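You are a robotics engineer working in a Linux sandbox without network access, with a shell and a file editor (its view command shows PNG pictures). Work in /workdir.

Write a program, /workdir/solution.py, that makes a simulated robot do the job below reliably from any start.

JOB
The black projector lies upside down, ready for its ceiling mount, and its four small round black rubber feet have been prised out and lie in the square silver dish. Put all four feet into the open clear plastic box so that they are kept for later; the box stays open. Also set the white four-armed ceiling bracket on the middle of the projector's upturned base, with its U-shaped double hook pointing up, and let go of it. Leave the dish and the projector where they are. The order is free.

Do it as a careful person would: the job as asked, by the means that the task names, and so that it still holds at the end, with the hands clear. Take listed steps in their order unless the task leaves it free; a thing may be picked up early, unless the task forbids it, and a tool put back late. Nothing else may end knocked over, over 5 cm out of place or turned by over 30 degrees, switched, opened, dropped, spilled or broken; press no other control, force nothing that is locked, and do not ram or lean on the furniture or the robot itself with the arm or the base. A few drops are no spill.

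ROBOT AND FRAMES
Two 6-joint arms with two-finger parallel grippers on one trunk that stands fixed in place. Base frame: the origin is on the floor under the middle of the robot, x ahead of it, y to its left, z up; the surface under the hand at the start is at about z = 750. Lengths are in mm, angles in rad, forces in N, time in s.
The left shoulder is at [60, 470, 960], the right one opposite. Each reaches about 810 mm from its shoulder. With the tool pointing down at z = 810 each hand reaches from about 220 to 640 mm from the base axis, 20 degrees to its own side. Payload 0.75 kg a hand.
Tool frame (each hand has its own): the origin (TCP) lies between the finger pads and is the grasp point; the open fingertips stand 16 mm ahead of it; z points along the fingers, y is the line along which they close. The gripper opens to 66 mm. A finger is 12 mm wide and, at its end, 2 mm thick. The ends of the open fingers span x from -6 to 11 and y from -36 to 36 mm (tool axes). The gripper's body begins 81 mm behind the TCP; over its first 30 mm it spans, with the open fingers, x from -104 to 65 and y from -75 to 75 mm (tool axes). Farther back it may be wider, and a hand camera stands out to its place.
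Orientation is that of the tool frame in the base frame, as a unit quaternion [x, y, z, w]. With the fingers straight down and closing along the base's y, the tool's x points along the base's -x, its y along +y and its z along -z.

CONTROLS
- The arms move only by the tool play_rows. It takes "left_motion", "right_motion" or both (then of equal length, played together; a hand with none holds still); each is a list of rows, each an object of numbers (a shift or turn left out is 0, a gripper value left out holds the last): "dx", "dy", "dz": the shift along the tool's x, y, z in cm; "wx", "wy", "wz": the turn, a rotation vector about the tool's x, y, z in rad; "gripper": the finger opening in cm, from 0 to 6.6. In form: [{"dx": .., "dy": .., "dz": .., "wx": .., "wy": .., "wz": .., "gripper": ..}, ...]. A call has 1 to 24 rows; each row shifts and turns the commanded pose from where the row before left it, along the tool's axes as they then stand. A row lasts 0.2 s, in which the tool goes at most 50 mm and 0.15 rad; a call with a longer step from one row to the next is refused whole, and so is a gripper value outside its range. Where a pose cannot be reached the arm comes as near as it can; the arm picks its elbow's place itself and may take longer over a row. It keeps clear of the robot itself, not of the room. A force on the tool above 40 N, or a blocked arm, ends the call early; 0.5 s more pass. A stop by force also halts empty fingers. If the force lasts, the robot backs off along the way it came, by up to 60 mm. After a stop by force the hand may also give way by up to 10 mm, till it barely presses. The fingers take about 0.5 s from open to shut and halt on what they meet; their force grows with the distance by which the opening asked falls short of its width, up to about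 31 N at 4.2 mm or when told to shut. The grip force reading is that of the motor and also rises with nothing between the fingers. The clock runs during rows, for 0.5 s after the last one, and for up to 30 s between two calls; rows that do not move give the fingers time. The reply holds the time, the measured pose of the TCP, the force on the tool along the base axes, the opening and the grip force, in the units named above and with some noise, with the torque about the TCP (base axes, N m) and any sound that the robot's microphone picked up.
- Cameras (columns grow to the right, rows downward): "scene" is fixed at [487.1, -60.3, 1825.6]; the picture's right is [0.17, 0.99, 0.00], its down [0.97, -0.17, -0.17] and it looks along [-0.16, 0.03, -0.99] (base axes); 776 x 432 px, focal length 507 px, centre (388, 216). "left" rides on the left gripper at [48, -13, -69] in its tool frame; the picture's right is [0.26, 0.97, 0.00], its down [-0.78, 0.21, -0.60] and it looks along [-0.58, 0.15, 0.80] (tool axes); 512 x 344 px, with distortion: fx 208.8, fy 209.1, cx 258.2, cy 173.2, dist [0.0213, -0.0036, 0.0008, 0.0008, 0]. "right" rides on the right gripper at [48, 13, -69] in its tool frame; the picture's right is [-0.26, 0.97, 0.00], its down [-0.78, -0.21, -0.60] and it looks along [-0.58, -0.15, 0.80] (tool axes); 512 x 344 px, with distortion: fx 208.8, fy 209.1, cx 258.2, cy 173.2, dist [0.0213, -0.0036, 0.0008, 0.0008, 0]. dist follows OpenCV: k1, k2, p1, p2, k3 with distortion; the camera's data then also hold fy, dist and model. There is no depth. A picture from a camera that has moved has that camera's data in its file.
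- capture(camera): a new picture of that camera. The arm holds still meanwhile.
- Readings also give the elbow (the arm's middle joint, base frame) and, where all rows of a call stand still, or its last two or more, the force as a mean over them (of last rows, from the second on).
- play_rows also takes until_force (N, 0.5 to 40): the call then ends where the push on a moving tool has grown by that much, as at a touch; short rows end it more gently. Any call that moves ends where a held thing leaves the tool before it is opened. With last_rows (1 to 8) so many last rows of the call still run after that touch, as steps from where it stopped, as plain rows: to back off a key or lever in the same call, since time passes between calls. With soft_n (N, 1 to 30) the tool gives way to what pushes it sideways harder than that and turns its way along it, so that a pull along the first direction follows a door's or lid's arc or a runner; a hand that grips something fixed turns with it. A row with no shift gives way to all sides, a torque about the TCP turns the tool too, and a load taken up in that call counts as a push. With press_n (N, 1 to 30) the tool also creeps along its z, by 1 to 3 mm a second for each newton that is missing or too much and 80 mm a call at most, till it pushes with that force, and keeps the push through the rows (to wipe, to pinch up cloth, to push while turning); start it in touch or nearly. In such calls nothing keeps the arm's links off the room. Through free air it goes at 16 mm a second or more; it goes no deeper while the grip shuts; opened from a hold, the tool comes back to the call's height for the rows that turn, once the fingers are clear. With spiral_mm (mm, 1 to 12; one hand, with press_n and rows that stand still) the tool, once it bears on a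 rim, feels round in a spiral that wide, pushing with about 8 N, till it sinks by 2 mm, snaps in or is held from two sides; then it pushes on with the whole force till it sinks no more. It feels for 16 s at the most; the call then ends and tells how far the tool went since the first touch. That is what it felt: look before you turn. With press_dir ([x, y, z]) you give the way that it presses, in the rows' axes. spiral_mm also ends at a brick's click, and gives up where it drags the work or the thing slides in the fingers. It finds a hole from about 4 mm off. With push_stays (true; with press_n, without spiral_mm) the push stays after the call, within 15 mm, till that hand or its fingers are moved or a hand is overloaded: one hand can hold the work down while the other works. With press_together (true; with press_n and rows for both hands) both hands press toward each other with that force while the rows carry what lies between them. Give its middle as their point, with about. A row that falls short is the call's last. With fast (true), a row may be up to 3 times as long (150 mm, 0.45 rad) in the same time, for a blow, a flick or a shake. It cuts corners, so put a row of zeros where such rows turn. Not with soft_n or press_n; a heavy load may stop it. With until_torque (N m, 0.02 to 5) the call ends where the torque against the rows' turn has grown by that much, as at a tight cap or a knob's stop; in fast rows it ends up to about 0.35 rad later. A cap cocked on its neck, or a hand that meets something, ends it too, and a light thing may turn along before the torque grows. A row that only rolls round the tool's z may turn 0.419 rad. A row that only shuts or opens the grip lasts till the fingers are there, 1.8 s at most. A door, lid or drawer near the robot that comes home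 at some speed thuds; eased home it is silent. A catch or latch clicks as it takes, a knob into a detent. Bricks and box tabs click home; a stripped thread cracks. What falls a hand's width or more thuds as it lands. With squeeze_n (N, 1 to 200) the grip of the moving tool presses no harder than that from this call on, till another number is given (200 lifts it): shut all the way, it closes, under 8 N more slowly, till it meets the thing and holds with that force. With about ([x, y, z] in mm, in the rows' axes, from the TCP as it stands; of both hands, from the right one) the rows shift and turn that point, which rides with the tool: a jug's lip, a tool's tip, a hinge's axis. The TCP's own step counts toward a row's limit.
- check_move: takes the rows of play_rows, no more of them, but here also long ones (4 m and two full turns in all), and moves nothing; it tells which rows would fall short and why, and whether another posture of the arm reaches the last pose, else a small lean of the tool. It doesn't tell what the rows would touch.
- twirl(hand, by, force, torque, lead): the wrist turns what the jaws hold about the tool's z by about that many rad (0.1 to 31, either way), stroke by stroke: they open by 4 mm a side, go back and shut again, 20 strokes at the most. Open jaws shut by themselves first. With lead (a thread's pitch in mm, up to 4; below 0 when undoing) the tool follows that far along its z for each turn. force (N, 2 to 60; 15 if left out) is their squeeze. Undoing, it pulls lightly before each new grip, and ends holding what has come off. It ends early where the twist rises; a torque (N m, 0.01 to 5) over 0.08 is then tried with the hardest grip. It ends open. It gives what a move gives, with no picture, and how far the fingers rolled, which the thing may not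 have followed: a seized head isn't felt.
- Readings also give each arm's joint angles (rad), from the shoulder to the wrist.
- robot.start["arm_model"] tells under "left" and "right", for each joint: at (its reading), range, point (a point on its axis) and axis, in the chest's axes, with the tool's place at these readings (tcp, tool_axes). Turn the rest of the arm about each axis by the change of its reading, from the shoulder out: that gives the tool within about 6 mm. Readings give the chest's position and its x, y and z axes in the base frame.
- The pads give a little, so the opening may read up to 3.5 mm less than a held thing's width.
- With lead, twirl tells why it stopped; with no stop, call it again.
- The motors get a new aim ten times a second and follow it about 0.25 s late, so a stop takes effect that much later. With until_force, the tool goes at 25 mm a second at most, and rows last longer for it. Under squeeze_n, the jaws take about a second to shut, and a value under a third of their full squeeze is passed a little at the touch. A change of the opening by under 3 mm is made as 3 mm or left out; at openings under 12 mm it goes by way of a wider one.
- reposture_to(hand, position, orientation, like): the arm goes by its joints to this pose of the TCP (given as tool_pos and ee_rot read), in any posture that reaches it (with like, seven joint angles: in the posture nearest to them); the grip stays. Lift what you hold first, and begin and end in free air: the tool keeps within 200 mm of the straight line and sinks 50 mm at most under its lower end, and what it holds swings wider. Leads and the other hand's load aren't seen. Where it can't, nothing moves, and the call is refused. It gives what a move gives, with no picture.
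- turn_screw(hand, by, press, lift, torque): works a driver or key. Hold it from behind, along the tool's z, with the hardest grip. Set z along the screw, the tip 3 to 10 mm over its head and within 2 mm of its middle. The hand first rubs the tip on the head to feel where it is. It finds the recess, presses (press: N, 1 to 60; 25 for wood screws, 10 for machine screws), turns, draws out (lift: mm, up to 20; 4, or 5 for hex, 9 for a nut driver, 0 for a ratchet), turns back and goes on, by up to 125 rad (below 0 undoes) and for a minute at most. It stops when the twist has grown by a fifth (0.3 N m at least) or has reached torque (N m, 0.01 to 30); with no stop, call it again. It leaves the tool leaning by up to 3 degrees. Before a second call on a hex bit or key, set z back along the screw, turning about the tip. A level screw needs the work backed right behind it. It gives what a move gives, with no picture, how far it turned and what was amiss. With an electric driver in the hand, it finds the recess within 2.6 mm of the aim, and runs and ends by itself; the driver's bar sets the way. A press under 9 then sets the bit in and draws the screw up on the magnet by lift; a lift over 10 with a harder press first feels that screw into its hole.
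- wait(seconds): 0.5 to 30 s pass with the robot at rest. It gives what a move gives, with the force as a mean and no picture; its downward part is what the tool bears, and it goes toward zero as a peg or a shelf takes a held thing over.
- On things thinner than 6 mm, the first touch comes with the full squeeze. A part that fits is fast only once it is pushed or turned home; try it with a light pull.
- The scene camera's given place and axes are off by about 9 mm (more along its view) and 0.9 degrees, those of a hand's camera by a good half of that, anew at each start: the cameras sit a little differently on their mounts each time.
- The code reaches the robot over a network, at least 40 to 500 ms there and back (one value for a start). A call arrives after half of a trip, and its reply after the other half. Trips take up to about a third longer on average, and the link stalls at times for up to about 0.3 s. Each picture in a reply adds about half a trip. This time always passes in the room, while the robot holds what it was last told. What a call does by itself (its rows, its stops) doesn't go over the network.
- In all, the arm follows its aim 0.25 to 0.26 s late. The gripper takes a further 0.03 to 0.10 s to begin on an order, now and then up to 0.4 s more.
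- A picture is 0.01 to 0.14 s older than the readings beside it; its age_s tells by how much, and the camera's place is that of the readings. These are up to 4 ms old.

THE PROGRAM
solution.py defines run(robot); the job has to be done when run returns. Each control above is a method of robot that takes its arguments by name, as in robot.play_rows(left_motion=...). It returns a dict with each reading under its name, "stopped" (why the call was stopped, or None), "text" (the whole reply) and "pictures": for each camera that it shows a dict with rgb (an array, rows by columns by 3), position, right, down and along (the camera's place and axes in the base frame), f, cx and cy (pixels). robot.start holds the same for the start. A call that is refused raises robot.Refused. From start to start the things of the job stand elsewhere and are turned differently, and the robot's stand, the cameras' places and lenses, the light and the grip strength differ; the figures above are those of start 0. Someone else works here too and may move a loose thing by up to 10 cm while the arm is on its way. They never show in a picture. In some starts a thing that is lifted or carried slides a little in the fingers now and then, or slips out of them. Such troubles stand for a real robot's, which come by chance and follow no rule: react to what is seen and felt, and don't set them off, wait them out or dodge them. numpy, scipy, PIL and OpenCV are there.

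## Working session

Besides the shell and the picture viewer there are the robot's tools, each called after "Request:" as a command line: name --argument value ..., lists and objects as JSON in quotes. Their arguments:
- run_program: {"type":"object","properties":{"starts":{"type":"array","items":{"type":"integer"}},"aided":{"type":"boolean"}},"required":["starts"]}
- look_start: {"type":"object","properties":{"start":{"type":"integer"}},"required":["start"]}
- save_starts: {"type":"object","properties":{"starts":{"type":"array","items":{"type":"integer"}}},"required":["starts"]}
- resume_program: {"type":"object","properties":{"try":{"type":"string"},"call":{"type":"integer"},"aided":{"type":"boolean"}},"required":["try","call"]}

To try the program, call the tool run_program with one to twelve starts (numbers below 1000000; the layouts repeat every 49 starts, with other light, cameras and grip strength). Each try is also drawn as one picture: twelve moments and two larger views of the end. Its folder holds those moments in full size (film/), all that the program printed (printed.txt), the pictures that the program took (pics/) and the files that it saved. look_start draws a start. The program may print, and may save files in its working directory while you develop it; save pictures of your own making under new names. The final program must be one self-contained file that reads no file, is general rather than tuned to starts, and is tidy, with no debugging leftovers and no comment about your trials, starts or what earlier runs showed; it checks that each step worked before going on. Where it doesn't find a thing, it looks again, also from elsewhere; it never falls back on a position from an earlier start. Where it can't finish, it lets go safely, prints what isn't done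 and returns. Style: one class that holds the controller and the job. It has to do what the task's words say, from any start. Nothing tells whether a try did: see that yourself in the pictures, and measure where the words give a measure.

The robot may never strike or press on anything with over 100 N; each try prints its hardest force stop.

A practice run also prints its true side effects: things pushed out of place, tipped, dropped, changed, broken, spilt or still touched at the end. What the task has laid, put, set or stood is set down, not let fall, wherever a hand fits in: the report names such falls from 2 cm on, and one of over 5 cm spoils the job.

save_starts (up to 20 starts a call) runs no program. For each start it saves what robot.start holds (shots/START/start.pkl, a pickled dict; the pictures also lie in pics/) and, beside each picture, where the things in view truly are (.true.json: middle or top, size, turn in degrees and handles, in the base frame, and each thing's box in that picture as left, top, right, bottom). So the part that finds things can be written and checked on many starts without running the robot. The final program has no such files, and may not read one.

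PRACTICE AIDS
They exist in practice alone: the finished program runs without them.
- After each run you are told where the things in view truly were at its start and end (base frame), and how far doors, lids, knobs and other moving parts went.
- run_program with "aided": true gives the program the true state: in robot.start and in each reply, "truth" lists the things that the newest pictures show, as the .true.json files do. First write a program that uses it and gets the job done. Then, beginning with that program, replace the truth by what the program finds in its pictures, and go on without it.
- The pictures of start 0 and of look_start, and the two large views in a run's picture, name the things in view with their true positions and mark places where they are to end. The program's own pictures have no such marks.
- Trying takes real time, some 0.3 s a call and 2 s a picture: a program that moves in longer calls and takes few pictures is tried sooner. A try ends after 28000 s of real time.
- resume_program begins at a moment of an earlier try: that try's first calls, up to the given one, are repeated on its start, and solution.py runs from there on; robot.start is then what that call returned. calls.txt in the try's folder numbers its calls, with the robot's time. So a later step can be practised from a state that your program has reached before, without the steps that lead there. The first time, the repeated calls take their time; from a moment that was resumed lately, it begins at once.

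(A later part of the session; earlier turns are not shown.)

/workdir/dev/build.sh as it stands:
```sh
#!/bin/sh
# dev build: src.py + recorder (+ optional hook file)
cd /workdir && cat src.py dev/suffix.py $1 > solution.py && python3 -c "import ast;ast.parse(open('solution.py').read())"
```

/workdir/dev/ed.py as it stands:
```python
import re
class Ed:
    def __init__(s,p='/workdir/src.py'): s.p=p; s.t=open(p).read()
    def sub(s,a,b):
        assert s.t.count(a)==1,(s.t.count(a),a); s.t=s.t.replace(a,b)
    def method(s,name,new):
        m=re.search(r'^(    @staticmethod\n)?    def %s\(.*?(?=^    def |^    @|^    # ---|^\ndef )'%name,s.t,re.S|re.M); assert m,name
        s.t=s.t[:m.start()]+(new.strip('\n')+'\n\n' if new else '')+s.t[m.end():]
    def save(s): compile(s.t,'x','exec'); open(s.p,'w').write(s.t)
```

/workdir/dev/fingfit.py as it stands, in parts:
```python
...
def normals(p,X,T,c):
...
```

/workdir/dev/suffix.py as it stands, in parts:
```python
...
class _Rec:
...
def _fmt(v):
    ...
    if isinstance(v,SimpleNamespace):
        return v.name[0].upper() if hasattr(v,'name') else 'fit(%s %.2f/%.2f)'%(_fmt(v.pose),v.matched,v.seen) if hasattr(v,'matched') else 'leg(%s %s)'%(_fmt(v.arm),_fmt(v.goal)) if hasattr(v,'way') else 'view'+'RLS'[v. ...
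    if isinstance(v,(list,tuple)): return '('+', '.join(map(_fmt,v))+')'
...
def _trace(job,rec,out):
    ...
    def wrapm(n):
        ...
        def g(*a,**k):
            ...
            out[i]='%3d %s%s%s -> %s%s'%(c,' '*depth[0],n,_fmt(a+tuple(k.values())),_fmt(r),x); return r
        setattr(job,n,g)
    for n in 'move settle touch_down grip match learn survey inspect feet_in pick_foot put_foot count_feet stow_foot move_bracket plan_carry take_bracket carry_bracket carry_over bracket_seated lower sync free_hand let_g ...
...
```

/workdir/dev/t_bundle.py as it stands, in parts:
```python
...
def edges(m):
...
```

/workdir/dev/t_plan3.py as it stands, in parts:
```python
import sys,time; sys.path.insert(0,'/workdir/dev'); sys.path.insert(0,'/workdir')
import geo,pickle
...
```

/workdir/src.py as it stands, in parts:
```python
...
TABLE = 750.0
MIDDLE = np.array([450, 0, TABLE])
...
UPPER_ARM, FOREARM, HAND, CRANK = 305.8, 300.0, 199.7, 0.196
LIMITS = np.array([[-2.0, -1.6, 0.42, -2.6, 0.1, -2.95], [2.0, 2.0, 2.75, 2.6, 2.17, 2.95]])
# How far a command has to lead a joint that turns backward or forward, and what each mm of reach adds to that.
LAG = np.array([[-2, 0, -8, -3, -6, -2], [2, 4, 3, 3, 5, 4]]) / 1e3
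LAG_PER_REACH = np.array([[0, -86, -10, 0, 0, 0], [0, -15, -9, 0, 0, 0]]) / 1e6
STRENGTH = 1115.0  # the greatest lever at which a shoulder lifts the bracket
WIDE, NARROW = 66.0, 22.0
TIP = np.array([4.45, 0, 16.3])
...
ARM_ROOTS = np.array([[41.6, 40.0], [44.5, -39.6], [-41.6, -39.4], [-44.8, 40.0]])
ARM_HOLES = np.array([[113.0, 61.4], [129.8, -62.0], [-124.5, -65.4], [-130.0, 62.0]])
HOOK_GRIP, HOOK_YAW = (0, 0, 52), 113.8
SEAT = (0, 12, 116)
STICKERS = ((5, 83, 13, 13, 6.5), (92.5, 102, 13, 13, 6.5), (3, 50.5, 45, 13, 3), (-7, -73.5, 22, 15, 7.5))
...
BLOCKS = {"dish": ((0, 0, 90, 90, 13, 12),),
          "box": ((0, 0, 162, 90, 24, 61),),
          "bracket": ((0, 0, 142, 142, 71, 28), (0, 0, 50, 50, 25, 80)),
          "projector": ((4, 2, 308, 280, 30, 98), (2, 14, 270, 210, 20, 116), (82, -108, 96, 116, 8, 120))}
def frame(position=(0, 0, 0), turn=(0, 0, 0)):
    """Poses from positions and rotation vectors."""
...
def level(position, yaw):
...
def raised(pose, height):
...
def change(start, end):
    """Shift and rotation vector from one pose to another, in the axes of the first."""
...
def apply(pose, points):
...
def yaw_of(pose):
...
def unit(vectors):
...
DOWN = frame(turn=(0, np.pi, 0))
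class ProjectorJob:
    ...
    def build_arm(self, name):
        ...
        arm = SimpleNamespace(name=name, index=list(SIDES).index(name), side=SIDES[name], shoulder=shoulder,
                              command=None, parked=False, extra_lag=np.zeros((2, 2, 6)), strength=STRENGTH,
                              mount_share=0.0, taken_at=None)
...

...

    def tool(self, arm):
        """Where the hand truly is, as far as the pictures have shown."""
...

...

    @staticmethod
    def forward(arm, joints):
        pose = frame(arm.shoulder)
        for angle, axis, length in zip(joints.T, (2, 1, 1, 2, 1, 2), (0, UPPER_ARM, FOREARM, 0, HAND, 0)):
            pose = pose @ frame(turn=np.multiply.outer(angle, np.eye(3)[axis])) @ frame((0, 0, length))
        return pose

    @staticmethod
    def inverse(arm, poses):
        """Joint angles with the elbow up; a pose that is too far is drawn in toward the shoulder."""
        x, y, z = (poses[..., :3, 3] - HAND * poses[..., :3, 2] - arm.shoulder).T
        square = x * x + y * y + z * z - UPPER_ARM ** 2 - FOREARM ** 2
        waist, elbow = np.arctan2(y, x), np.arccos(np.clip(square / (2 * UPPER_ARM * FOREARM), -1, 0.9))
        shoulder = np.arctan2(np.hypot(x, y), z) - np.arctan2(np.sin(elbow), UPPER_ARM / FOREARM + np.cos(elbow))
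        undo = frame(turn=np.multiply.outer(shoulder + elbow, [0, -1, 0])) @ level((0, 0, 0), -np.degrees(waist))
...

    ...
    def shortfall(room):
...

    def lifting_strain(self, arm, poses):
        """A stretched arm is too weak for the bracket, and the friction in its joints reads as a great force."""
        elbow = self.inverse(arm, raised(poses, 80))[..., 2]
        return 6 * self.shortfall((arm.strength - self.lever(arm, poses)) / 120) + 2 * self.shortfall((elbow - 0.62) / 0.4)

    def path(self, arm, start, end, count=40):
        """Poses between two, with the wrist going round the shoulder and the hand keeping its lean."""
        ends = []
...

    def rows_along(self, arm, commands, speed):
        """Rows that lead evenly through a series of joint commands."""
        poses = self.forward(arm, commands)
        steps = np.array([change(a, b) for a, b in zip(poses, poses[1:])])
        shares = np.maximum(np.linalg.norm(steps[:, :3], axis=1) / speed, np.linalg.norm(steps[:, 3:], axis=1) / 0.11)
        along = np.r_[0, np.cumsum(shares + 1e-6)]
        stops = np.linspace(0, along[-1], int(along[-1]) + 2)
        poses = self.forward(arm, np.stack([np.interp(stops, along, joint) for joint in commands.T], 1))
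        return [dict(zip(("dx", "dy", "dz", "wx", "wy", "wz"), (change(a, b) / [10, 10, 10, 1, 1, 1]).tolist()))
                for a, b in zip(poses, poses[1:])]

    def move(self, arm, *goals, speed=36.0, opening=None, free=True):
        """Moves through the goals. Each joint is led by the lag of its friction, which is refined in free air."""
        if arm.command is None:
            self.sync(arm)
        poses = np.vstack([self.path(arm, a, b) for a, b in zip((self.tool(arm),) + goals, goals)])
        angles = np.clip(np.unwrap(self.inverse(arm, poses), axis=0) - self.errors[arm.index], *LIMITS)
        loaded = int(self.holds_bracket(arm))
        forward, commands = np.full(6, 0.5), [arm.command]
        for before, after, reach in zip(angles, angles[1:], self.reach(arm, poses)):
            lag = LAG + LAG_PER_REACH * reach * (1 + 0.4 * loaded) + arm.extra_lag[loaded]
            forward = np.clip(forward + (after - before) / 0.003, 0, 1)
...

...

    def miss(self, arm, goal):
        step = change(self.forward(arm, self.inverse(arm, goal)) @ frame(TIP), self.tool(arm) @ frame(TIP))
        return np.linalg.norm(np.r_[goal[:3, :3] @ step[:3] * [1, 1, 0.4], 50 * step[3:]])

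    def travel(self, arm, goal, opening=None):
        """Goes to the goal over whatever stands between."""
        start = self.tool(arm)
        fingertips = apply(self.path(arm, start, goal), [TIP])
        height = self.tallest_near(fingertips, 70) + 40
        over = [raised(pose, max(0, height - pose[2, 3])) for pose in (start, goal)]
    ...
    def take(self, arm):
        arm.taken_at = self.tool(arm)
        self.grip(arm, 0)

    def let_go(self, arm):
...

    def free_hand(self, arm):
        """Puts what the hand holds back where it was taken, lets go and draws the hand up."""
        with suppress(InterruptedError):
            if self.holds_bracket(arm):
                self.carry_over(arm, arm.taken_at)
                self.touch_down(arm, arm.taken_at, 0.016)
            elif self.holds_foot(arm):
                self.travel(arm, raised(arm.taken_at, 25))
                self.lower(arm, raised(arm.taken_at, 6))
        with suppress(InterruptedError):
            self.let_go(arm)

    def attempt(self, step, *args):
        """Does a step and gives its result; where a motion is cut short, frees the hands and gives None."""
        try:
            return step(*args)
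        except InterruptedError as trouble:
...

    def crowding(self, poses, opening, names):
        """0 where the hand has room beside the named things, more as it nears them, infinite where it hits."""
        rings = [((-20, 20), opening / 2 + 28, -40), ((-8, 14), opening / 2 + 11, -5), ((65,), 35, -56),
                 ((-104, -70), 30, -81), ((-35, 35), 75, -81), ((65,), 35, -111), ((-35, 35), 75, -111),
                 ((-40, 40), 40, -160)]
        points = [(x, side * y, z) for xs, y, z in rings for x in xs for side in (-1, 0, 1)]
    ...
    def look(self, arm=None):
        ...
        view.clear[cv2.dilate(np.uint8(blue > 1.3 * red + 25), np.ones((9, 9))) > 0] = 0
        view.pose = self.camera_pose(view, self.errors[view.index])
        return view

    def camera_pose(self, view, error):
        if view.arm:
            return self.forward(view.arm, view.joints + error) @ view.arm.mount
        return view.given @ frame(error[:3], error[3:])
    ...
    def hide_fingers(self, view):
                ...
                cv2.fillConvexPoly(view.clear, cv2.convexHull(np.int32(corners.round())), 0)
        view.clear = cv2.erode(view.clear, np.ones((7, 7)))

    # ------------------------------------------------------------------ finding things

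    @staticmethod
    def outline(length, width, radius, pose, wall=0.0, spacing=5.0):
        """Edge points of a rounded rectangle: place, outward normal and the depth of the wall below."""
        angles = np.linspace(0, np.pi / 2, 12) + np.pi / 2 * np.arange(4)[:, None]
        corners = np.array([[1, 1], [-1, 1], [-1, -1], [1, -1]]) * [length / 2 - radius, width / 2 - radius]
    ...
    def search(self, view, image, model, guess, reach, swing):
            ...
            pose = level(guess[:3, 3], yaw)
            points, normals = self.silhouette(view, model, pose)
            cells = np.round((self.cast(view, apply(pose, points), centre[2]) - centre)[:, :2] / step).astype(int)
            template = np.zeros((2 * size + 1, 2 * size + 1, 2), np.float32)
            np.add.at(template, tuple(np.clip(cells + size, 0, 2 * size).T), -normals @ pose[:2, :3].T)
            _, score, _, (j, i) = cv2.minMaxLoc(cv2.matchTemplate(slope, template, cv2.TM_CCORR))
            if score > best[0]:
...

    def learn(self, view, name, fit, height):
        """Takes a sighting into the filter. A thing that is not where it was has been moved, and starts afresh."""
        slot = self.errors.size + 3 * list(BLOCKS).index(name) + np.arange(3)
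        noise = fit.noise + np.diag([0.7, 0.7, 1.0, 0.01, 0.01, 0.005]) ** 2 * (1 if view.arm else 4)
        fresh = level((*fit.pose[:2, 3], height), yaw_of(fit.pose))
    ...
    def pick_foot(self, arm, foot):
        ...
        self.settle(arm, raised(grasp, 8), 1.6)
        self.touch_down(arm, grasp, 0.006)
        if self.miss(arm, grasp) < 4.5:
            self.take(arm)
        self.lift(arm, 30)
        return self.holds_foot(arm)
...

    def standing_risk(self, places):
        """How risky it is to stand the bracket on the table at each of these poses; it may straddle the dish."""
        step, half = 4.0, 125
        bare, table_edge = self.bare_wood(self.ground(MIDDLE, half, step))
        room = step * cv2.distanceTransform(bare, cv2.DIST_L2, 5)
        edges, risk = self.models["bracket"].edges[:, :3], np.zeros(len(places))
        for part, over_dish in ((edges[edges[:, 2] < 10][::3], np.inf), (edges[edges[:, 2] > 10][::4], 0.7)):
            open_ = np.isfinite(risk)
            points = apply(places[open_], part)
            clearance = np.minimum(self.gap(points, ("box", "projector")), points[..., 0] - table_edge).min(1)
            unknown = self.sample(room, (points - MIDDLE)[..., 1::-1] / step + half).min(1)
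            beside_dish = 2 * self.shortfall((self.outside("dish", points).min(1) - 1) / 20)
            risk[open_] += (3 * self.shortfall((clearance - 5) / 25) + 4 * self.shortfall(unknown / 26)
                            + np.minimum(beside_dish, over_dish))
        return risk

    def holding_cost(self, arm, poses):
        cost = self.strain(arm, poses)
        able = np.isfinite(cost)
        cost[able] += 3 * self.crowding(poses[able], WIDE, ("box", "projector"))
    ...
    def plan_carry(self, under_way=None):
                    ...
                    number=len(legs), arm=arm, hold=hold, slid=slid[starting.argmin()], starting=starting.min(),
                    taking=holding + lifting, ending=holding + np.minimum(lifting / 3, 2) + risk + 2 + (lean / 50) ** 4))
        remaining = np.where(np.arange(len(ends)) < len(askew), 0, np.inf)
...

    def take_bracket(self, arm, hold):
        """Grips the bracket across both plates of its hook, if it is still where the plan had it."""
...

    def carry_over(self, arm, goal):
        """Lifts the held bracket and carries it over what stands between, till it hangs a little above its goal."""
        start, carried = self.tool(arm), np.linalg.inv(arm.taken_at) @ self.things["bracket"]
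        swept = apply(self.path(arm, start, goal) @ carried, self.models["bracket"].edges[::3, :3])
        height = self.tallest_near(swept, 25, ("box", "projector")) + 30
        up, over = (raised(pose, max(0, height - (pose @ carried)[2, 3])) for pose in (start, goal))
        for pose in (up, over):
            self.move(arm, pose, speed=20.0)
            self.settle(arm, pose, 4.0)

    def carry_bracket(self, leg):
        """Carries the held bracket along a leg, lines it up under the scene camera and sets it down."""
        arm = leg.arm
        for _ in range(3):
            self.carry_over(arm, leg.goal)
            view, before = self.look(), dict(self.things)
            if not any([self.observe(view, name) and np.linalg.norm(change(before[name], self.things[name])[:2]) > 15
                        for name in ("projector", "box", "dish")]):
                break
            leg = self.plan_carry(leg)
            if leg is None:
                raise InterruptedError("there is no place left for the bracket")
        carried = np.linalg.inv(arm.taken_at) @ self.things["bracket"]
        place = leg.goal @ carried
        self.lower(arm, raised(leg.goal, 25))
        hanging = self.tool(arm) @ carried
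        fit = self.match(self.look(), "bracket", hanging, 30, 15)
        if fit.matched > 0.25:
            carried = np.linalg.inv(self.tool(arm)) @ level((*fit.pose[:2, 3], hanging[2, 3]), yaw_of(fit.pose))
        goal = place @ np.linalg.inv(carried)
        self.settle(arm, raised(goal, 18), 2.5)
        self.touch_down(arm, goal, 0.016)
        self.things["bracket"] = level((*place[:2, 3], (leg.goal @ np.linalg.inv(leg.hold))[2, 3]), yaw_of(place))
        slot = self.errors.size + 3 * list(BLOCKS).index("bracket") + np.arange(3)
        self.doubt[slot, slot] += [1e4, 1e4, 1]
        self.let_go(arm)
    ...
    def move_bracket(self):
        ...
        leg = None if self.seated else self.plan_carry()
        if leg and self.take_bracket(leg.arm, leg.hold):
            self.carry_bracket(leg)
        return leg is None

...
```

View /workdir/start0/pics/000_scene.png

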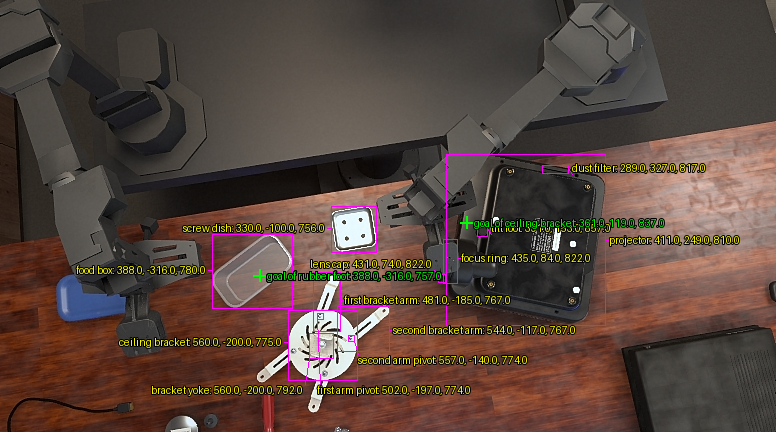

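```bash
cd /workdir && cp src.py dev/src_v2.py && cat > /tmp/e1.py <<'EOF'
import sys; sys.path.insert(0,'/workdir/dev')
from ed import Ed
e=Ed()
e.sub('''# How far a command has to lead a joint that turns backward or forward, and what each mm of reach adds to that.
LAG = np.array([[-2, 0, -8, -3, -6, -2], [2, 4, 3, 3, 5, 4]]) / 1e3
LAG_PER_REACH = np.array([[0, -86, -10, 0, 0, 0], [0, -15, -9, 0, 0, 0]]) / 1e6
''','''# How far a command has to lead a joint that turns backward or forward, and what each mm of reach adds to that,
# without and with the bracket in the hand.
LAG = np.array([[-2, 0, -8, -3, -6, -2], [2, 4, 3, 3, 5, 4]]) / 1e3
LAG_PER_REACH = np.array([[[0, -86, -10, 0, 0, 0], [0, -15, -9, 0, 0, 0]],
                          [[0, -118, -14, 0, 0, 0], [0, -28, -13, 0, 0, 0]]]) / 1e6
''')
e.sub('strength=STRENGTH,','caution=6.0,')
e.sub('SEAT = (0, 12, 116)','SEAT = (1, 9, 110)')
e.method('inverse','''
    @staticmethod
    def inverse(arm, poses, loaded=False):
        """Joint angles with the elbow up; a pose that is too far is drawn in toward the shoulder."""
        x, y, z = (poses[..., :3, 3] - HAND * poses[..., :3, 2] - arm.shoulder).T
        stretch = (x * x + y * y + z * z - UPPER_ARM ** 2 - FOREARM ** 2) / (2 * UPPER_ARM * FOREARM)
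        waist, elbow = np.arctan2(y, x), np.arccos(np.clip(stretch, -1, 0.76 if loaded else 0.9))
        shoulder = np.arctan2(np.hypot(x, y), z) - np.arctan2(np.sin(elbow), UPPER_ARM / FOREARM + np.cos(elbow))
        undo = frame(turn=np.multiply.outer(shoulder + elbow, [0, -1, 0])) @ level((0, 0, 0), -np.degrees(waist))
        wrist = undo @ poses
        return np.stack([waist, shoulder, elbow, np.arctan2(wrist[..., 1, 2], wrist[..., 0, 2]),
                         np.arccos(np.clip(wrist[..., 2, 2], -1, 1)),
                         np.arctan2(wrist[..., 2, 1], -wrist[..., 2, 0])], -1)
''')
e.method('lifting_strain','''
    def lifting_strain(self, arm, poses):
        """A stretched arm is too weak for the bracket, and the friction in its joints reads as a great force."""
        weakness = self.shortfall((STRENGTH - self.lever(arm, poses)) / 120)
        stretch = self.shortfall((self.inverse(arm, raised(poses, 120))[..., 2] - 0.66) / 0.36)
        return arm.caution * (weakness + stretch / 3)
''')
e.method('rows_along','''
    def rows_along(self, arm, commands, speed):
        """Rows that lead evenly through a series of joint commands; a heavily loaded shoulder turns slowly."""
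        poses = self.forward(arm, commands)
        steps = np.array([change(a, b) for a, b in zip(poses, poses[1:])])
        shares = np.maximum(np.linalg.norm(steps[:, :3], axis=1), 330 * np.linalg.norm(steps[:, 3:], axis=1)) / speed
        if self.holds_bracket(arm):
            shoulder_speed = np.interp(self.lever(arm, poses[1:]), (880, 1000), (0.06, 0.012))
            shares = np.maximum(shares, np.abs(np.diff(commands[:, 1])) / shoulder_speed)
        along = np.r_[0, np.cumsum(shares + 1e-6)]
        stops = np.linspace(0, along[-1], int(along[-1]) + 2)
        poses = self.forward(arm, np.stack([np.interp(stops, along, joint) for joint in commands.T], 1))
        return [dict(zip(("dx", "dy", "dz", "wx", "wy", "wz"), (change(a, b) / [10, 10, 10, 1, 1, 1]).tolist()))
                for a, b in zip(poses, poses[1:])]
''')
e.sub('''        angles = np.clip(np.unwrap(self.inverse(arm, poses), axis=0) - self.errors[arm.index], *LIMITS)
        loaded = int(self.holds_bracket(arm))
''','''        loaded = int(self.holds_bracket(arm))
        angles = np.clip(np.unwrap(self.inverse(arm, poses, loaded), axis=0) - self.errors[arm.index], *LIMITS)
''')
e.sub('LAG + LAG_PER_REACH * reach * (1 + 0.4 * loaded) +','LAG + LAG_PER_REACH[loaded] * reach +')
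e.method('miss','''
    def miss(self, arm, goal):
        reachable = self.forward(arm, self.inverse(arm, goal, self.holds_bracket(arm)))
        step = change(reachable @ frame(TIP), self.tool(arm) @ frame(TIP))
        return np.linalg.norm(np.r_[goal[:3, :3] @ step[:3] * [1, 1, 0.4], 50 * step[3:]])
''')
e.method('travel','''
    def travel(self, arm, goal, opening=None):
        """Goes to the goal over whatever stands between."""
        self.move(arm, *self.overpass(arm, goal, self.hand_points(WIDE), BLOCKS), goal, opening=opening)
''')
e.method('free_hand','''
    def free_hand(self, arm):
        """Puts what the hand holds back where it was taken, or else straight down, lets go and draws the hand up."""
        with suppress(InterruptedError):
            if self.holds_bracket(arm) and np.linalg.norm((self.tool(arm) - arm.taken_at)[:2, 3]) > 25:
                self.carry_over(arm, arm.taken_at)
            elif self.holds_foot(arm):
                self.travel(arm, raised(arm.taken_at, 25))
                self.lower(arm, raised(arm.taken_at, 6))
        for _ in range(3):
            with suppress(InterruptedError):
                if self.holds_bracket(arm):
                    hanging = self.tool(arm) @ self.carried(arm)
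                    self.touch_down(arm, raised(self.tool(arm), TABLE - hanging[2, 3]), 0.016)
                return self.let_go(arm)
''')
e.method('tallest_near','''
    def overpass(self, arm, goal, points, names):
        """The hand's pose and its goal, both raised so that points that ride with it pass over the named things."""
        poses = self.path(arm, self.tool(arm), goal)
        swept = apply(poses, points)
        tops = [np.where(self.outside(name, swept, k) < 30, top, TABLE) for name, k, top in self.blocks(names)]
        height = (np.max(tops, 0, initial=TABLE + 25) + 30 + poses[:, 2:3, 3] - swept[..., 2]).max()
        return [raised(pose, max(0, height - pose[2, 3])) for pose in (poses[0], goal)]

    @staticmethod
    def hand_points(opening):
        """Points round the gripper, its camera and its fingers; the last one lies between the fingertips."""
        rings = [((-20, 20), opening / 2 + 28, -40), ((-8, 14), opening / 2 + 11, -5), ((65,), 35, -56),
                 ((-104, -70), 30, -81), ((-35, 35), 75, -81), ((65,), 35, -111), ((-35, 35), 75, -111),
                 ((-40, 40), 40, -160)]
        return [(x, side * y, z) for xs, y, z in rings for x in xs for side in (-1, 0, 1)] + [TIP]
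''')
e.method('crowding','''
    def crowding(self, poses, opening, names):
        """0 where the hand has room beside the named things, more as it nears them, infinite where it hits."""
        return self.shortfall((self.gap(apply(poses, self.hand_points(opening)[:-1]), names).min(-1) - 3) / 20)
''')
e.sub('''        view.pose = self.camera_pose(view, self.errors[view.index])
        return view

    def camera_pose''','''        view.pose = self.camera_pose(view, self.errors[view.index])
        if not arm:
            self.hide_arms(view)
        return view

    def camera_pose''')
e.sub('''        view.clear = cv2.erode(view.clear, np.ones((7, 7)))
''','''        view.clear = cv2.erode(view.clear, np.ones((7, 7)))

    def hide_arms(self, view):
        for arm in self.arms:
            if not arm.parked:
                links = [self.reading[arm.name + "_elbow"], *apply(self.tool(arm), [(0, 0, -HAND), (0, 0, -80)])]
                cv2.polylines(view.clear, [np.int32(self.project(view, np.array(links)))], False, 0, 56)
''')
e.sub('''        points, normals = self.silhouette(view, model, pose)
        return self.fit_edges(view, image, points, np.cross([0, 0, 1], normals), pose, spread, 0.4 if view.arm else 0.2)
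''','''        points, normals = self.silhouette(view, model, pose)
        shown = (self.outside("bracket", apply(pose, points)) > 5) | (name != "projector")
        tangents = np.cross([0, 0, 1], normals[shown])
        return self.fit_edges(view, image, points[shown], tangents, pose, spread, 0.4 if view.arm else 0.2)
''')
e.sub('''        self.touch_down(arm, grasp, 0.006)
        if self.miss''','''        self.move(arm, raised(grasp, 3), speed=10.0, free=False)
        self.grip(arm, 14)
        self.touch_down(arm, grasp, 0.006)
        if self.miss''')
e.method('standing_risk','''
    def standing_risk(self, places):
        """How risky it is to stand the bracket on the table at each of these poses; it may straddle the dish."""
        step, half, rim = 4.0, 125, 10.5
        bare, table_edge = self.bare_wood(self.ground(MIDDLE, half, step))
        room = step * cv2.distanceTransform(bare, cv2.DIST_L2, 5)
        arms = np.vstack([ARM_HOLES + along * unit(ARM_HOLES - ARM_ROOTS) for along in (1, -12, -24, -42)])
        disc = self.outline(121, 121, 60.5, frame(), spacing=30)[:, :2]
        risk = np.zeros(len(places))
        for part, over_dish in ((arms[:-4], np.inf), (np.vstack([arms[-4:], disc]), 0.7)):
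            open_ = np.isfinite(risk)
            points = apply(places[open_], np.pad(part, ((0, 0), (0, 1))))
            clearance = np.minimum(self.gap(points, ("box", "projector")), points[..., 0] - table_edge).min(1) - rim
            unknown = self.sample(room, (points - MIDDLE)[..., 1::-1] / step + half).min(1) - rim
            beside_dish = 2 * self.shortfall((self.outside("dish", points).min(1) - rim - 1) / 20)
            risk[open_] += (3 * self.shortfall((clearance - 5) / 25) + 4 * self.shortfall(np.maximum(unknown, 0) / 26)
                            + np.minimum(beside_dish, over_dish))
        return risk
''')
e.sub('ending=holding + np.minimum(lifting / 3, 2) + risk','ending=holding + lifting / 3 + risk')
e.method('take_bracket','''
    def take_bracket(self, leg):
        """Grips the bracket across both plates of its hook, if it is still where the plan had it, and slides it."""
        arm, planned = leg.arm, self.things["bracket"]
        if not self.inspect(arm, "bracket", (-60, 0, 150), yaw_of(planned @ leg.hold @ DOWN), WIDE):
            return False
        grasp = self.things["bracket"] @ leg.hold
        if (np.linalg.norm(change(planned, self.things["bracket"]) * [1, 1, 1, 0, 0, 200]) > 40
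                or self.best_pose(arm, grasp[None], 0, WIDE, ("box", "projector")) is None):
            return False
        self.travel(arm, raised(grasp, 50))
        self.settle(arm, raised(grasp, 50), 3.0)
        fit = self.match(self.look(), "bracket", self.things["bracket"], 120, 45)
        if fit.matched > 0.3 and np.linalg.norm(change(self.things["bracket"], fit.pose)[:2]) > 12:
            return False
        self.lower(arm, grasp)
        self.settle(arm, grasp, 2.0)
        slide = frame((leg.slid - planned)[:3, 3])
        if abs(self.grip(arm, 0) - HOOK_WIDTH) > 4:
            self.let_go(arm)
            return False
        if slide[:3, 3].any():
            self.move(arm, slide @ grasp, speed=4.0, free=False)
            self.things["bracket"] = frame((self.tool(arm) - grasp)[:3, 3] * [1, 1, 0]) @ self.things["bracket"]
        arm.taken_at = self.tool(arm)
        return self.holds_bracket(arm)

    def carried(self, arm):
        """The held bracket's pose in the tool frame."""
        return np.linalg.inv(arm.taken_at) @ self.things["bracket"]
''')
e.sub('HOOK_GRIP, HOOK_YAW = (0, 0, 52), 113.8','HOOK_GRIP, HOOK_YAW, HOOK_WIDTH = (0, 0, 52), 113.8, 38.0')
e.method('take','')
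e.sub('''            self.take(arm)
        self.lift(arm, 30)''','''            arm.taken_at = self.tool(arm)
            self.grip(arm, 0)
        self.lift(arm, 30)''')
e.method('carry_over','''
    def carry_over(self, arm, goal):
        """Lifts the held bracket and carries it over what stands between, till it hangs a little above its goal."""
        points = [*self.hand_points(WIDE), *apply(self.carried(arm), self.models["bracket"].edges[::3, :3])]
        for pose in self.overpass(arm, goal, points, ("box", "projector")):
            self.move(arm, pose, speed=16.0)
            self.settle(arm, pose, 4.0)
''')
e.method('carry_bracket','''
    def carry_bracket(self, leg):
        """Carries the held bracket along a leg, lines it up under the scene camera and sets it down."""
        arm, carried = leg.arm, self.carried(leg.arm)
        for _ in range(3):
            self.carry_over(arm, leg.goal @ leg.hold)
            view, before = self.look(), dict(self.things)
            if not any([self.observe(view, name) and np.linalg.norm(change(before[name], self.things[name])[:2]) > 15
                        for name in ("projector", "box", "dish")]):
                break
            leg = self.plan_carry(leg)
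            if leg is None:
                raise InterruptedError("there is no place left for the bracket")
        self.lower(arm, raised(leg.goal @ leg.hold, 25))
        hanging = self.tool(arm) @ carried
        fit = self.match(self.look(), "bracket", hanging, 30, 15)
        if fit.matched > 0.25:
            carried = np.linalg.inv(self.tool(arm)) @ level((*fit.pose[:2, 3], hanging[2, 3]), yaw_of(fit.pose))
        goal = leg.goal @ np.linalg.inv(carried)
        self.settle(arm, raised(goal, 18), 2.5)
        self.touch_down(arm, goal, 0.016)
        self.things["bracket"] = leg.goal
        self.doubt[self.slot("bracket"), self.slot("bracket")] += [1e4, 1e4, 1]
        self.let_go(arm)
''')
e.sub('''    def learn(self, view, name, fit, height):''','''    def slot(self, name):
        """Where the filter keeps a thing's x, y and turn."""
        return self.errors.size + 3 * list(BLOCKS).index(name) + np.arange(3)

    def learn(self, view, name, fit, height):''')
e.sub('''        slot = self.errors.size + 3 * list(BLOCKS).index(name) + np.arange(3)
        noise''','''        slot = self.slot(name)
        noise''')
e.sub('''        if leg and self.take_bracket(leg.arm, leg.hold):
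            self.carry_bracket(leg)
''','''        if leg and self.take_bracket(leg):
            try:
                self.carry_bracket(leg)
            except InterruptedError:
                leg.arm.caution *= 3
                raise
''')
e.save()
t=open('/workdir/dev/suffix.py').read().replace("hasattr(v,'way')","hasattr(v,'slid')").replace("'leg(%s %s)'%(_fmt(v.arm),_fmt(v.goal))","'leg(%s hold%s slid%s goal%s)'%(_fmt(v.arm),_fmt(v.hold),_fmt(v.slid),_fmt(v.goal))").replace("        setattr(job,n,g)","        g.__name__=n; setattr(job,n,g)")
open('/workdir/dev/suffix.py','w').write(t)
EOF
python3 /tmp/e1.py && dev/build.sh && export OMP_NUM_THREADS=1 && (python3 dev/t_plan3.py $(seq 0 17) > /tmp/p1.txt & python3 dev/t_plan3.py $(seq 18 34) > /tmp/p2.txt; wait; cat /tmp/p1.txt /tmp/p2.txt)
```

```text
0 c11.1 r t25 T1006/981 cr 0.0/0.0 (402,-29) gap 25 dish 26 | c7.5 l t25 T1076/726 cr 0.5/0.0
1 c7.0 r t40 T1020/1013 cr 0.0/0.0 (402,16) gap 24 dish 22 | c2.5 l t20 T1020/686 cr 0.0/0.0
2 c9.2 r t40 T1020/998 cr 0.0/0.0 (402,-38) gap 63 dish 5 | c3.7 l t30 T1056/730 cr 0.0/0.0
3 c9.3 r t45 SLIDE20 T1023/1000 cr 0.0/0.0 (348,34) gap 9 dish 32 | c2.0 l t20 T961/656 cr 0.0/0.0
4 c13.2 r t30 SLIDE50 T996/1004 cr 0.0/0.0 (402,-56) gap 6 dish 21 | c4.7 l t40 T1067/648 cr 0.0/0.0
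5 c8.3 r t30 T997/1004 cr 0.0/0.0 (393,-11) gap 17 dish 13 | c2.3 l t30 T1013/703 cr 0.0/0.0
6 c5.8 r t40 T1020/1037 cr 0.0/0.0 (411,25) gap 68 dish 25 | c2.1 l t30 T999/664 cr 0.0/0.0
7 c15.8 r t25 T1006/882 cr 0.0/0.0 (384,-101) gap 17 dish 20 | c8.6 l t45 T1104/974 cr 0.0/0.0
8 c9.3 r t40 T1020/998 cr 0.0/0.0 (402,-38) gap 45 dish 5 | c3.7 l t30 T1056/742 cr 0.0/0.0
9 c6.0 r t20 T982/903 cr 0.0/0.0 (303,-29) gap 23 dish 41 | c3.1 l t35 T1020/692 cr 0.0/0.0
10 c7.1 r t25 SLIDE50 T1007/986 cr 0.0/0.0 (357,-2) gap 27 dish 60 | c2.6 l t35 T1014/662 cr 0.0/0.0
11 c14.7 r t40 SLIDE50 T1013/1023 cr 0.0/0.0 (438,-47) gap 58 dish 15 | c6.8 l t40 T1085/862 cr 0.2/0.0
12 c12.3 r t30 T1039/937 cr 0.0/0.2 (384,-56) gap 20 dish 21 | c3.9 l t35 T1056/837 cr 0.0/0.0
13 c14.3 r t35 SLIDE50 T1019/1025 cr 0.1/0.0 (438,-47) gap 54 dish 15 | c6.2 l t45 T1074/782 cr 0.0/0.0
14 c17.5 r t35 SLIDE60 T1001/1036 cr 0.0/0.0 (438,-47) gap 35 dish 19 | c7.9 l t35 T1095/867 cr 0.4/0.0
15 c9.0 r t40 SLIDE30 T1022/998 cr 0.0/0.0 (357,25) gap 9 dish 39 | c2.2 l t25 T982/729 cr 0.0/0.0
16 c5.8 r t40 T1020/1037 cr 0.0/0.0 (411,25) gap 40 dish 25 | c2.1 l t30 T999/693 cr 0.0/0.0
17 c21.2 r t30 T1039/967 cr 0.0/0.2 (384,-47) gap 6 dish 21 | c9.3 l t20 T1081/828 cr 0.9/0.0
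18 c9.5 r t30 SLIDE50 T996/1002 cr 0.0/0.0 (402,-20) gap 41 dish 6 | c3.0 l t30 T1036/783 cr 0.0/0.0
19 c11.7 r t50 T1051/1044 cr 0.0/0.3 (393,7) gap 28 dish 13 | c2.1 l t20 T1006/679 cr 0.0/0.0
20 c12.9 r t40 T1021/940 cr 0.0/0.0 (384,-56) gap 40 dish 20 | c5.5 l t30 T1067/758 cr 0.4/0.0
21 c10.1 r t35 SLIDE39 T1006/995 cr 0.0/0.0 (402,-20) gap 33 dish 6 | c3.6 l t30 T1037/663 cr 0.2/0.0
22 c5.3 r t15 T945/970 cr 0.0/0.0 (357,-20) gap 24 dish 19 | c2.1 l t25 T1009/808 cr 0.0/0.0
23 c8.0 r t40 T1021/926 cr 0.0/0.0 (348,-20) gap 21 dish 35 | c3.7 l t40 T1036/704 cr 0.0/0.0
24 c13.8 r t30 SLIDE60 T1011/983 cr 0.0/0.0 (393,-20) gap 8 dish 34 | c6.3 l t50 T1070/853 cr 0.0/0.0
25 c5.8 r t40 T1020/1037 cr 0.0/0.0 (411,25) gap 89 dish 25 | c2.1 l t30 T1000/531 cr 0.0/0.0
26 c6.6 r t30 SLIDE50 T996/1008 cr 0.0/0.0 (348,25) gap 41 dish 40 | c2.1 l t25 T974/519 cr 0.0/0.0
27 c11.3 r t30 SLIDE30 T1043/1033 cr 0.0/0.2 (393,-2) gap 17 dish 14 | c2.3 l t25 T1007/768 cr 0.1/0.0
28 c7.0 r t30 SLIDE50 T996/993 cr 0.0/0.0 (366,-2) gap 28 dish 51 | c2.4 l t35 T1012/812 cr 0.0/0.0
29 c10.7 r t40 T1020/951 cr 0.0/0.0 (384,-47) gap 20 dish 18 | c3.4 l t35 T1039/802 cr 0.0/0.0
30 c6.6 r t35 SLIDE39 T1004/999 cr 0.0/0.0 (348,25) gap 49 dish 40 | c2.1 l t25 T974/660 cr 0.0/0.0
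31 c16.7 r t35 SLIDE39 T998/1038 cr 0.0/0.0 (429,-20) gap 9 dish 19 | c5.9 l t35 T1051/1012 cr 0.7/0.0
32 c6.6 r t30 SLIDE50 T996/1008 cr 0.0/0.0 (348,25) gap 68 dish 40 | c2.1 l t25 T974/657 cr 0.0/0.0
33 c4.8 r t20 T982/1007 cr 0.0/0.0 (357,16) gap 32 dish 42 | c2.0 l t20 T978/647 cr 0.0/0.0
34 c4.1 r t25 T923/1000 cr 0.0/0.0 (366,16) gap 29 dish 65 | c2.1 l t25 T986/513 cr 0.0/0.0
```

```bash
cd /workdir && cat > /tmp/e2.py <<'EOF'
import sys; sys.path.insert(0,'/workdir/dev')
from ed import Ed
e=Ed()
e.sub('frame((x, y, SEAT[2])), spacing','frame((x, y, 116)), spacing')
e.sub('np.vstack([body] + stickers), SEAT[2], 360','np.vstack([body] + stickers), 116, 360')
e.save()
EOF
python3 /tmp/e2.py && dev/build.sh
```

```text
(no output)
```

Request:
run_program --starts '[17,7,14,4]' --aided true

```text
start 17: the program ran to its end; ended at 488 s after 216 calls; force stops 0; side effects: screw dish tipped; picture: runs/017_start17/film.png
truly, at the start (base frame, mm): rubber foot middle [312.0, -32.0, 756.0], turned -90.0 degrees; food box middle [360.0, -176.0, 780.0], turned 5.0 degrees; rubber foot middle [312.0, -68.0, 756.0], turned -90.0 degrees; rubber foot middle [348.0, -32.0, 756.0], turned -90.0 degrees; rubber foot middle [348.0, -68.0, 756.0], turned -90.0 degrees; ceiling bracket middle [560.0, -150.0, 775.0], turned -90.0 degrees; projector middle [438.0, 233.0, 810.0], turned -49.0 degrees; screw dish middle [330.0, -50.0, 756.0], turned -90.0 degrees; tilt foot middle [375.0, 159.0, 857.0], turned -49.0 degrees; lens cap middle [373.0, 70.0, 822.0], turned -49.0 degrees; focus ring middle [380.0, 77.0, 822.0], turned to 20.0 degrees (shut 0.0, open 120.0); first bracket arm middle [481.0, -135.0, 767.0], slid to 0.0 (shut -46.0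, open 24.0); first arm pivot middle [502.0, -147.0, 774.0], turned to 0.0 degrees (shut -60.0, open 40.0); bracket yoke middle [560.0, -150.0, 792.0], turned to 0.0 degrees (shut 0.0, open 360.0); dust filter middle [368.0, 360.0, 817.0], turned -49.0 degrees; second bracket arm middle [544.0, -67.0, 767.0], slid to -0.0 (shut -48.0, open 22.0)
truly, at the end (base frame, mm): rubber foot middle [378.0, -140.0, 756.0], turned -102.0 degrees; food box middle [357.0, -139.0, 780.0], turned 2.0 degrees; rubber foot middle [331.0, -142.0, 756.0], turned 22.0 degrees; rubber foot middle [338.0, -155.0, 763.0], turned 155.0 degrees; ceiling bracket middle [560.0, -150.0, 775.0], turned -90.0 degrees; projector middle [438.0, 233.0, 810.0], turned -49.0 degrees; screw dish middle [370.0, -130.0, 788.0], turned -87.0 degrees; lid middle [380.0, -600.0, 763.0], turned -90.0 degrees; dust filter middle [368.0, 360.0, 817.0], turned -49.0 degrees
truly, parts that move: focus ring turns from 0 (shut) to 120 (open) degrees: 20 at the start, 20 to 20 on the way, 20 at the end; first bracket arm slides from -46 (shut) to 24 (open) mm: 0 at the start, 0 to 0 on the way, -0 at the end; first arm pivot turns from -60 (shut) to 40 (open) degrees: 0 at the start, 0 to 0 on the way, -0 at the end; bracket yoke turns from 0 (shut) to 360 (open) degrees: 0 at the start, 0 to 0 on the way, 0 at the end; second bracket arm slides from -48 (shut) to 22 (open) mm: -0 at the start, -0 to -0 on the way, 0 at the end; fourth arm pivot turns from -60 (shut) to 40 (open) degrees: -0 at the start, -0 to -0 on the way, 0 at the end; second arm pivot turns from -60 (shut) to 40 (open) degrees: 0 at the start, 0 to 0 on the way, 0 at the end; fourth bracket arm slides from -48 (shut) to 22 (open) mm: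 0 at the start, 0 to 0 on the way, 0 at the end
stow_foot was cut short: something is in the way below the hand
Not done: only 2 of 4 rubber feet were seen in the box.
Not done: the bracket was not seen on the middle of the projector.
calls 217 seated False cpu 38 feet 2

start 7: the program ran to its end; ended at 325 s after 157 calls; force stops 0; side effects: none; picture: runs/017_start7/film.png
truly, at the start (base frame, mm): rubber foot middle [312.0, -82.0, 756.0], turned -90.0 degrees; food box middle [363.0, -330.0, 780.0], turned -28.0 degrees; rubber foot middle [312.0, -118.0, 756.0], turned -90.0 degrees; rubber foot middle [348.0, -82.0, 756.0], turned -90.0 degrees; rubber foot middle [348.0, -118.0, 756.0], turned -90.0 degrees; ceiling bracket middle [560.0, -200.0, 775.0], turned -90.0 degrees; projector middle [512.0, 182.0, 810.0], turned -37.0 degrees; screw dish middle [330.0, -100.0, 756.0], turned -90.0 degrees; tilt foot middle [466.0, 96.0, 857.0], turned -37.0 degrees; lens cap middle [482.0, 9.0, 822.0], turned -37.0 degrees; focus ring middle [488.0, 17.0, 822.0], turned to 20.0 degrees (shut 0.0, open 120.0); dust filter middle [417.0, 292.0, 817.0], turned -37.0 degrees; second bracket arm middle [544.0, -117.0, 767.0], slid to -0.0 (shut -48.0, open 22.0); first bracket arm middle [481.0, -185.0, 767.0], slid to 0.0 (shut -46.0, open 24.0); second arm pivot middle [557.0, -140.0, 774.0], turned to 0.0 degrees (shut -60.0, open 40.0); first arm pivot middle [502.0, -197.0, 774.0], turned to 0.0 degrees (shut -60.0, open 40.0)
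truly, at the end (base frame, mm): food box middle [363.0, -330.0, 780.0], turned -28.0 degrees; rubber foot middle [380.0, -350.0, 757.0], turned -90.0 degrees; ceiling bracket middle [517.0, 188.0, 889.0], turned 99.0 degrees; projector middle [512.0, 182.0, 810.0], turned -37.0 degrees; screw dish middle [331.0, -101.0, 756.0], turned -90.0 degrees; lid middle [380.0, -650.0, 763.0], turned -90.0 degrees; dust filter middle [417.0, 292.0, 817.0], turned -37.0 degrees
truly, parts that move: focus ring turns from 0 (shut) to 120 (open) degrees: 20 at the start, 20 to 20 on the way, 20 at the end; second bracket arm slides from -48 (shut) to 22 (open) mm: -0 at the start, -0.1 to -0 on the way, -0.1 at the end; first bracket arm slides from -46 (shut) to 24 (open) mm: 0 at the start, 0 to 0 on the way, -0 at the end; second arm pivot turns from -60 (shut) to 40 (open) degrees: 0 at the start, -0.1 to 0.3 on the way, 0.3 at the end; first arm pivot turns from -60 (shut) to 40 (open) degrees: 0 at the start, -0.1 to 0.4 on the way, 0.4 at the end; bracket yoke turns from 0 (shut) to 360 (open) degrees: 0 at the start, 0 to 2.1 on the way, 2.1 at the end; fourth bracket arm slides from -48 (shut) to 22 (open) mm: 0 at the start, 0 to 0 on the way, -0 at the end; third bracket arm slides from -34 (shut) to 36 (open) mm: -0 at the start, -0 to 0.1 on the way, 0.1 at the end
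calls 158 seated True cpu 9 feet 4

start 14: the program ran to its end; ended at 293 s after 148 calls; force stops 0; side effects: none; picture: runs/017_start14/film.png
truly, at the start (base frame, mm): rubber foot middle [362.0, -32.0, 756.0], turned -90.0 degrees; food box middle [393.0, -367.0, 780.0], turned 111.0 degrees; rubber foot middle [362.0, -68.0, 756.0], turned -90.0 degrees; rubber foot middle [398.0, -32.0, 756.0], turned -90.0 degrees; rubber foot middle [398.0, -68.0, 756.0], turned -90.0 degrees; ceiling bracket middle [610.0, -150.0, 775.0], turned -90.0 degrees; projector middle [472.0, 264.0, 810.0], turned -47.0 degrees; screw dish middle [380.0, -50.0, 756.0], turned -90.0 degrees; tilt foot middle [412.0, 187.0, 857.0], turned -47.0 degrees; lens cap middle [413.0, 99.0, 822.0], turned -47.0 degrees; focus ring middle [420.0, 105.0, 822.0], turned to 20.0 degrees (shut 0.0, open 120.0); dust filter middle [398.0, 388.0, 817.0], turned -47.0 degrees; first bracket arm middle [531.0, -135.0, 767.0], slid to 0.0 (shut -46.0, open 24.0); second bracket arm middle [594.0, -67.0, 767.0], slid to -0.0 (shut -48.0, open 22.0); first arm pivot middle [552.0, -147.0, 774.0], turned to 0.0 degrees (shut -60.0, open 40.0); second arm pivot middle [607.0, -90.0, 774.0], turned to 0.0 degrees (shut -60.0, open 40.0)
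truly, at the end (base frame, mm): rubber foot middle [379.0, -360.0, 757.0], turned -114.0 degrees; food box middle [394.0, -365.0, 780.0], turned 111.0 degrees; rubber foot middle [392.0, -375.0, 757.0], turned -118.0 degrees; ceiling bracket middle [476.0, 271.0, 889.0], turned -91.0 degrees; projector middle [472.0, 264.0, 810.0], turned -47.0 degrees; screw dish middle [391.0, -62.0, 756.0], turned -89.0 degrees; lid middle [430.0, -600.0, 763.0], turned -90.0 degrees; dust filter middle [398.0, 388.0, 817.0], turned -47.0 degrees; second bracket arm middle [460.0, 354.0, 878.0], slid to 0.0 (shut -48.0, open 22.0); second arm pivot middle [473.0, 332.0, 885.0], turned to 0.2 degrees (shut -60.0, open 40.0); first bracket arm middle [397.0, 288.0, 885.0], slid to 0.1 (shut -46.0, open 24.0); first arm pivot middle [418.0, 275.0, 891.0], turned to -4.2 degrees (shut -60.0, open 40.0); bracket yoke middle [477.0, 273.0, 906.0], turned to 1.5 degrees (shut 0.0, open 360.0)
truly, parts that move: focus ring turns from 0 (shut) to 120 (open) degrees: 20 at the start, 20 to 20 on the way, 20 at the end; first bracket arm slides from -46 (shut) to 24 (open) mm: 0 at the start, 0 to 0.1 on the way, 0.1 at the end; second bracket arm slides from -48 (shut) to 22 (open) mm: -0 at the start, -0 to -0 on the way, 0 at the end; first arm pivot turns from -60 (shut) to 40 (open) degrees: 0 at the start, -4.2 to 0 on the way, -4.2 at the end; second arm pivot turns from -60 (shut) to 40 (open) degrees: 0 at the start, -0.4 to 0.2 on the way, 0.2 at the end; bracket yoke turns from 0 (shut) to 360 (open) degrees: 0 at the start, -0.8 to 1.5 on the way, 1.5 at the end; fourth bracket arm slides from -48 (shut) to 22 (open) mm: 0 at the start, -0.1 to 0 on the way, -0.1 at the end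; third bracket arm slides from -34 (shut) to 36 (open) mm: -0 at the start, -0.1 to -0 on the way, -0.1 at the end
calls 149 seated True cpu 13 feet 4

start 4: the program ran to its end; ended at 342 s after 167 calls; force stops 0; side effects: none; picture: runs/017_start4/film.png
truly, at the start (base frame, mm): rubber foot middle [312.0, 18.0, 756.0], turned -90.0 degrees; food box middle [307.0, -223.0, 780.0], turned 163.0 degrees; rubber foot middle [312.0, -18.0, 756.0], turned -90.0 degrees; rubber foot middle [348.0, 18.0, 756.0], turned -90.0 degrees; rubber foot middle [348.0, -18.0, 756.0], turned -90.0 degrees; ceiling bracket middle [560.0, -100.0, 775.0], turned -90.0 degrees; projector middle [340.0, 236.0, 810.0], turned -90.0 degrees; screw dish middle [330.0, 0.0, 756.0], turned -90.0 degrees; tilt foot middle [244.0, 220.0, 857.0], turned -90.0 degrees; focus ring middle [195.0, 154.0, 822.0], turned to 20.0 degrees (shut 0.0, open 120.0); lens cap middle [185.0, 154.0, 822.0], turned -90.0 degrees; lid middle [380.0, -550.0, 763.0], turned -90.0 degrees; first bracket arm middle [481.0, -85.0, 767.0], slid to 0.0 (shut -46.0, open 24.0); dust filter middle [369.0, 379.0, 817.0], turned -90.0 degrees; video lead plug middle [620.0, -520.0, 755.0], turned 0.0 degrees; second bracket arm middle [544.0, -17.0, 767.0], slid to -0.0 (shut -48.0, open 22.0)
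truly, at the end (base frame, mm): rubber foot middle [286.0, -224.0, 757.0], turned -63.0 degrees; food box middle [307.0, -223.0, 780.0], turned 163.0 degrees; rubber foot middle [302.0, -230.0, 757.0], turned -62.0 degrees; ceiling bracket middle [348.0, 232.0, 889.0], turned -134.0 degrees; projector middle [340.0, 236.0, 810.0], turned -90.0 degrees; screw dish middle [307.0, 15.0, 756.0], turned -89.0 degrees; lid middle [380.0, -550.0, 763.0], turned -90.0 degrees; dust filter middle [369.0, 379.0, 817.0], turned -90.0 degrees; first bracket arm middle [301.0, 298.0, 885.0], slid to -0.0 (shut -46.0, open 24.0); first arm pivot middle [308.0, 275.0, 891.0], turned to -0.9 degrees (shut -60.0, open 40.0); second bracket arm middle [393.0, 303.0, 878.0], slid to -0.0 (shut -48.0, open 22.0); second arm pivot middle [388.0, 278.0, 885.0], turned to -0.1 degrees (shut -60.0, open 40.0); bracket yoke middle [350.0, 233.0, 906.0], turned to -1.0 degrees (shut 0.0, open 360.0); tilt foot middle [244.0, 220.0, 857.0], turned -90.0 degrees
truly, parts that move: focus ring turns from 0 (shut) to 120 (open) degrees: 20 at the start, 20 to 20 on the way, 20 at the end; first bracket arm slides from -46 (shut) to 24 (open) mm: 0 at the start, -0.1 to 0 on the way, -0 at the end; second bracket arm slides from -48 (shut) to 22 (open) mm: -0 at the start, -0 to -0 on the way, -0 at the end; bracket yoke turns from 0 (shut) to 360 (open) degrees: 0 at the start, -1.2 to 0 on the way, -1 at the end; fourth bracket arm slides from -48 (shut) to 22 (open) mm: 0 at the start, 0 to 0 on the way, 0 at the end; third bracket arm slides from -34 (shut) to 36 (open) mm: -0 at the start, -0 to -0 on the way, -0 at the end; first arm pivot turns from -60 (shut) to 40 (open) degrees: 0 at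 the start, -2.1 to 0 on the way, -0.9 at the end; second arm pivot turns from -60 (shut) to 40 (open) degrees: 0 at the start, -0.2 to 0 on the way, -0.1 at the end
calls 168 seated True cpu 14 feet 4
```

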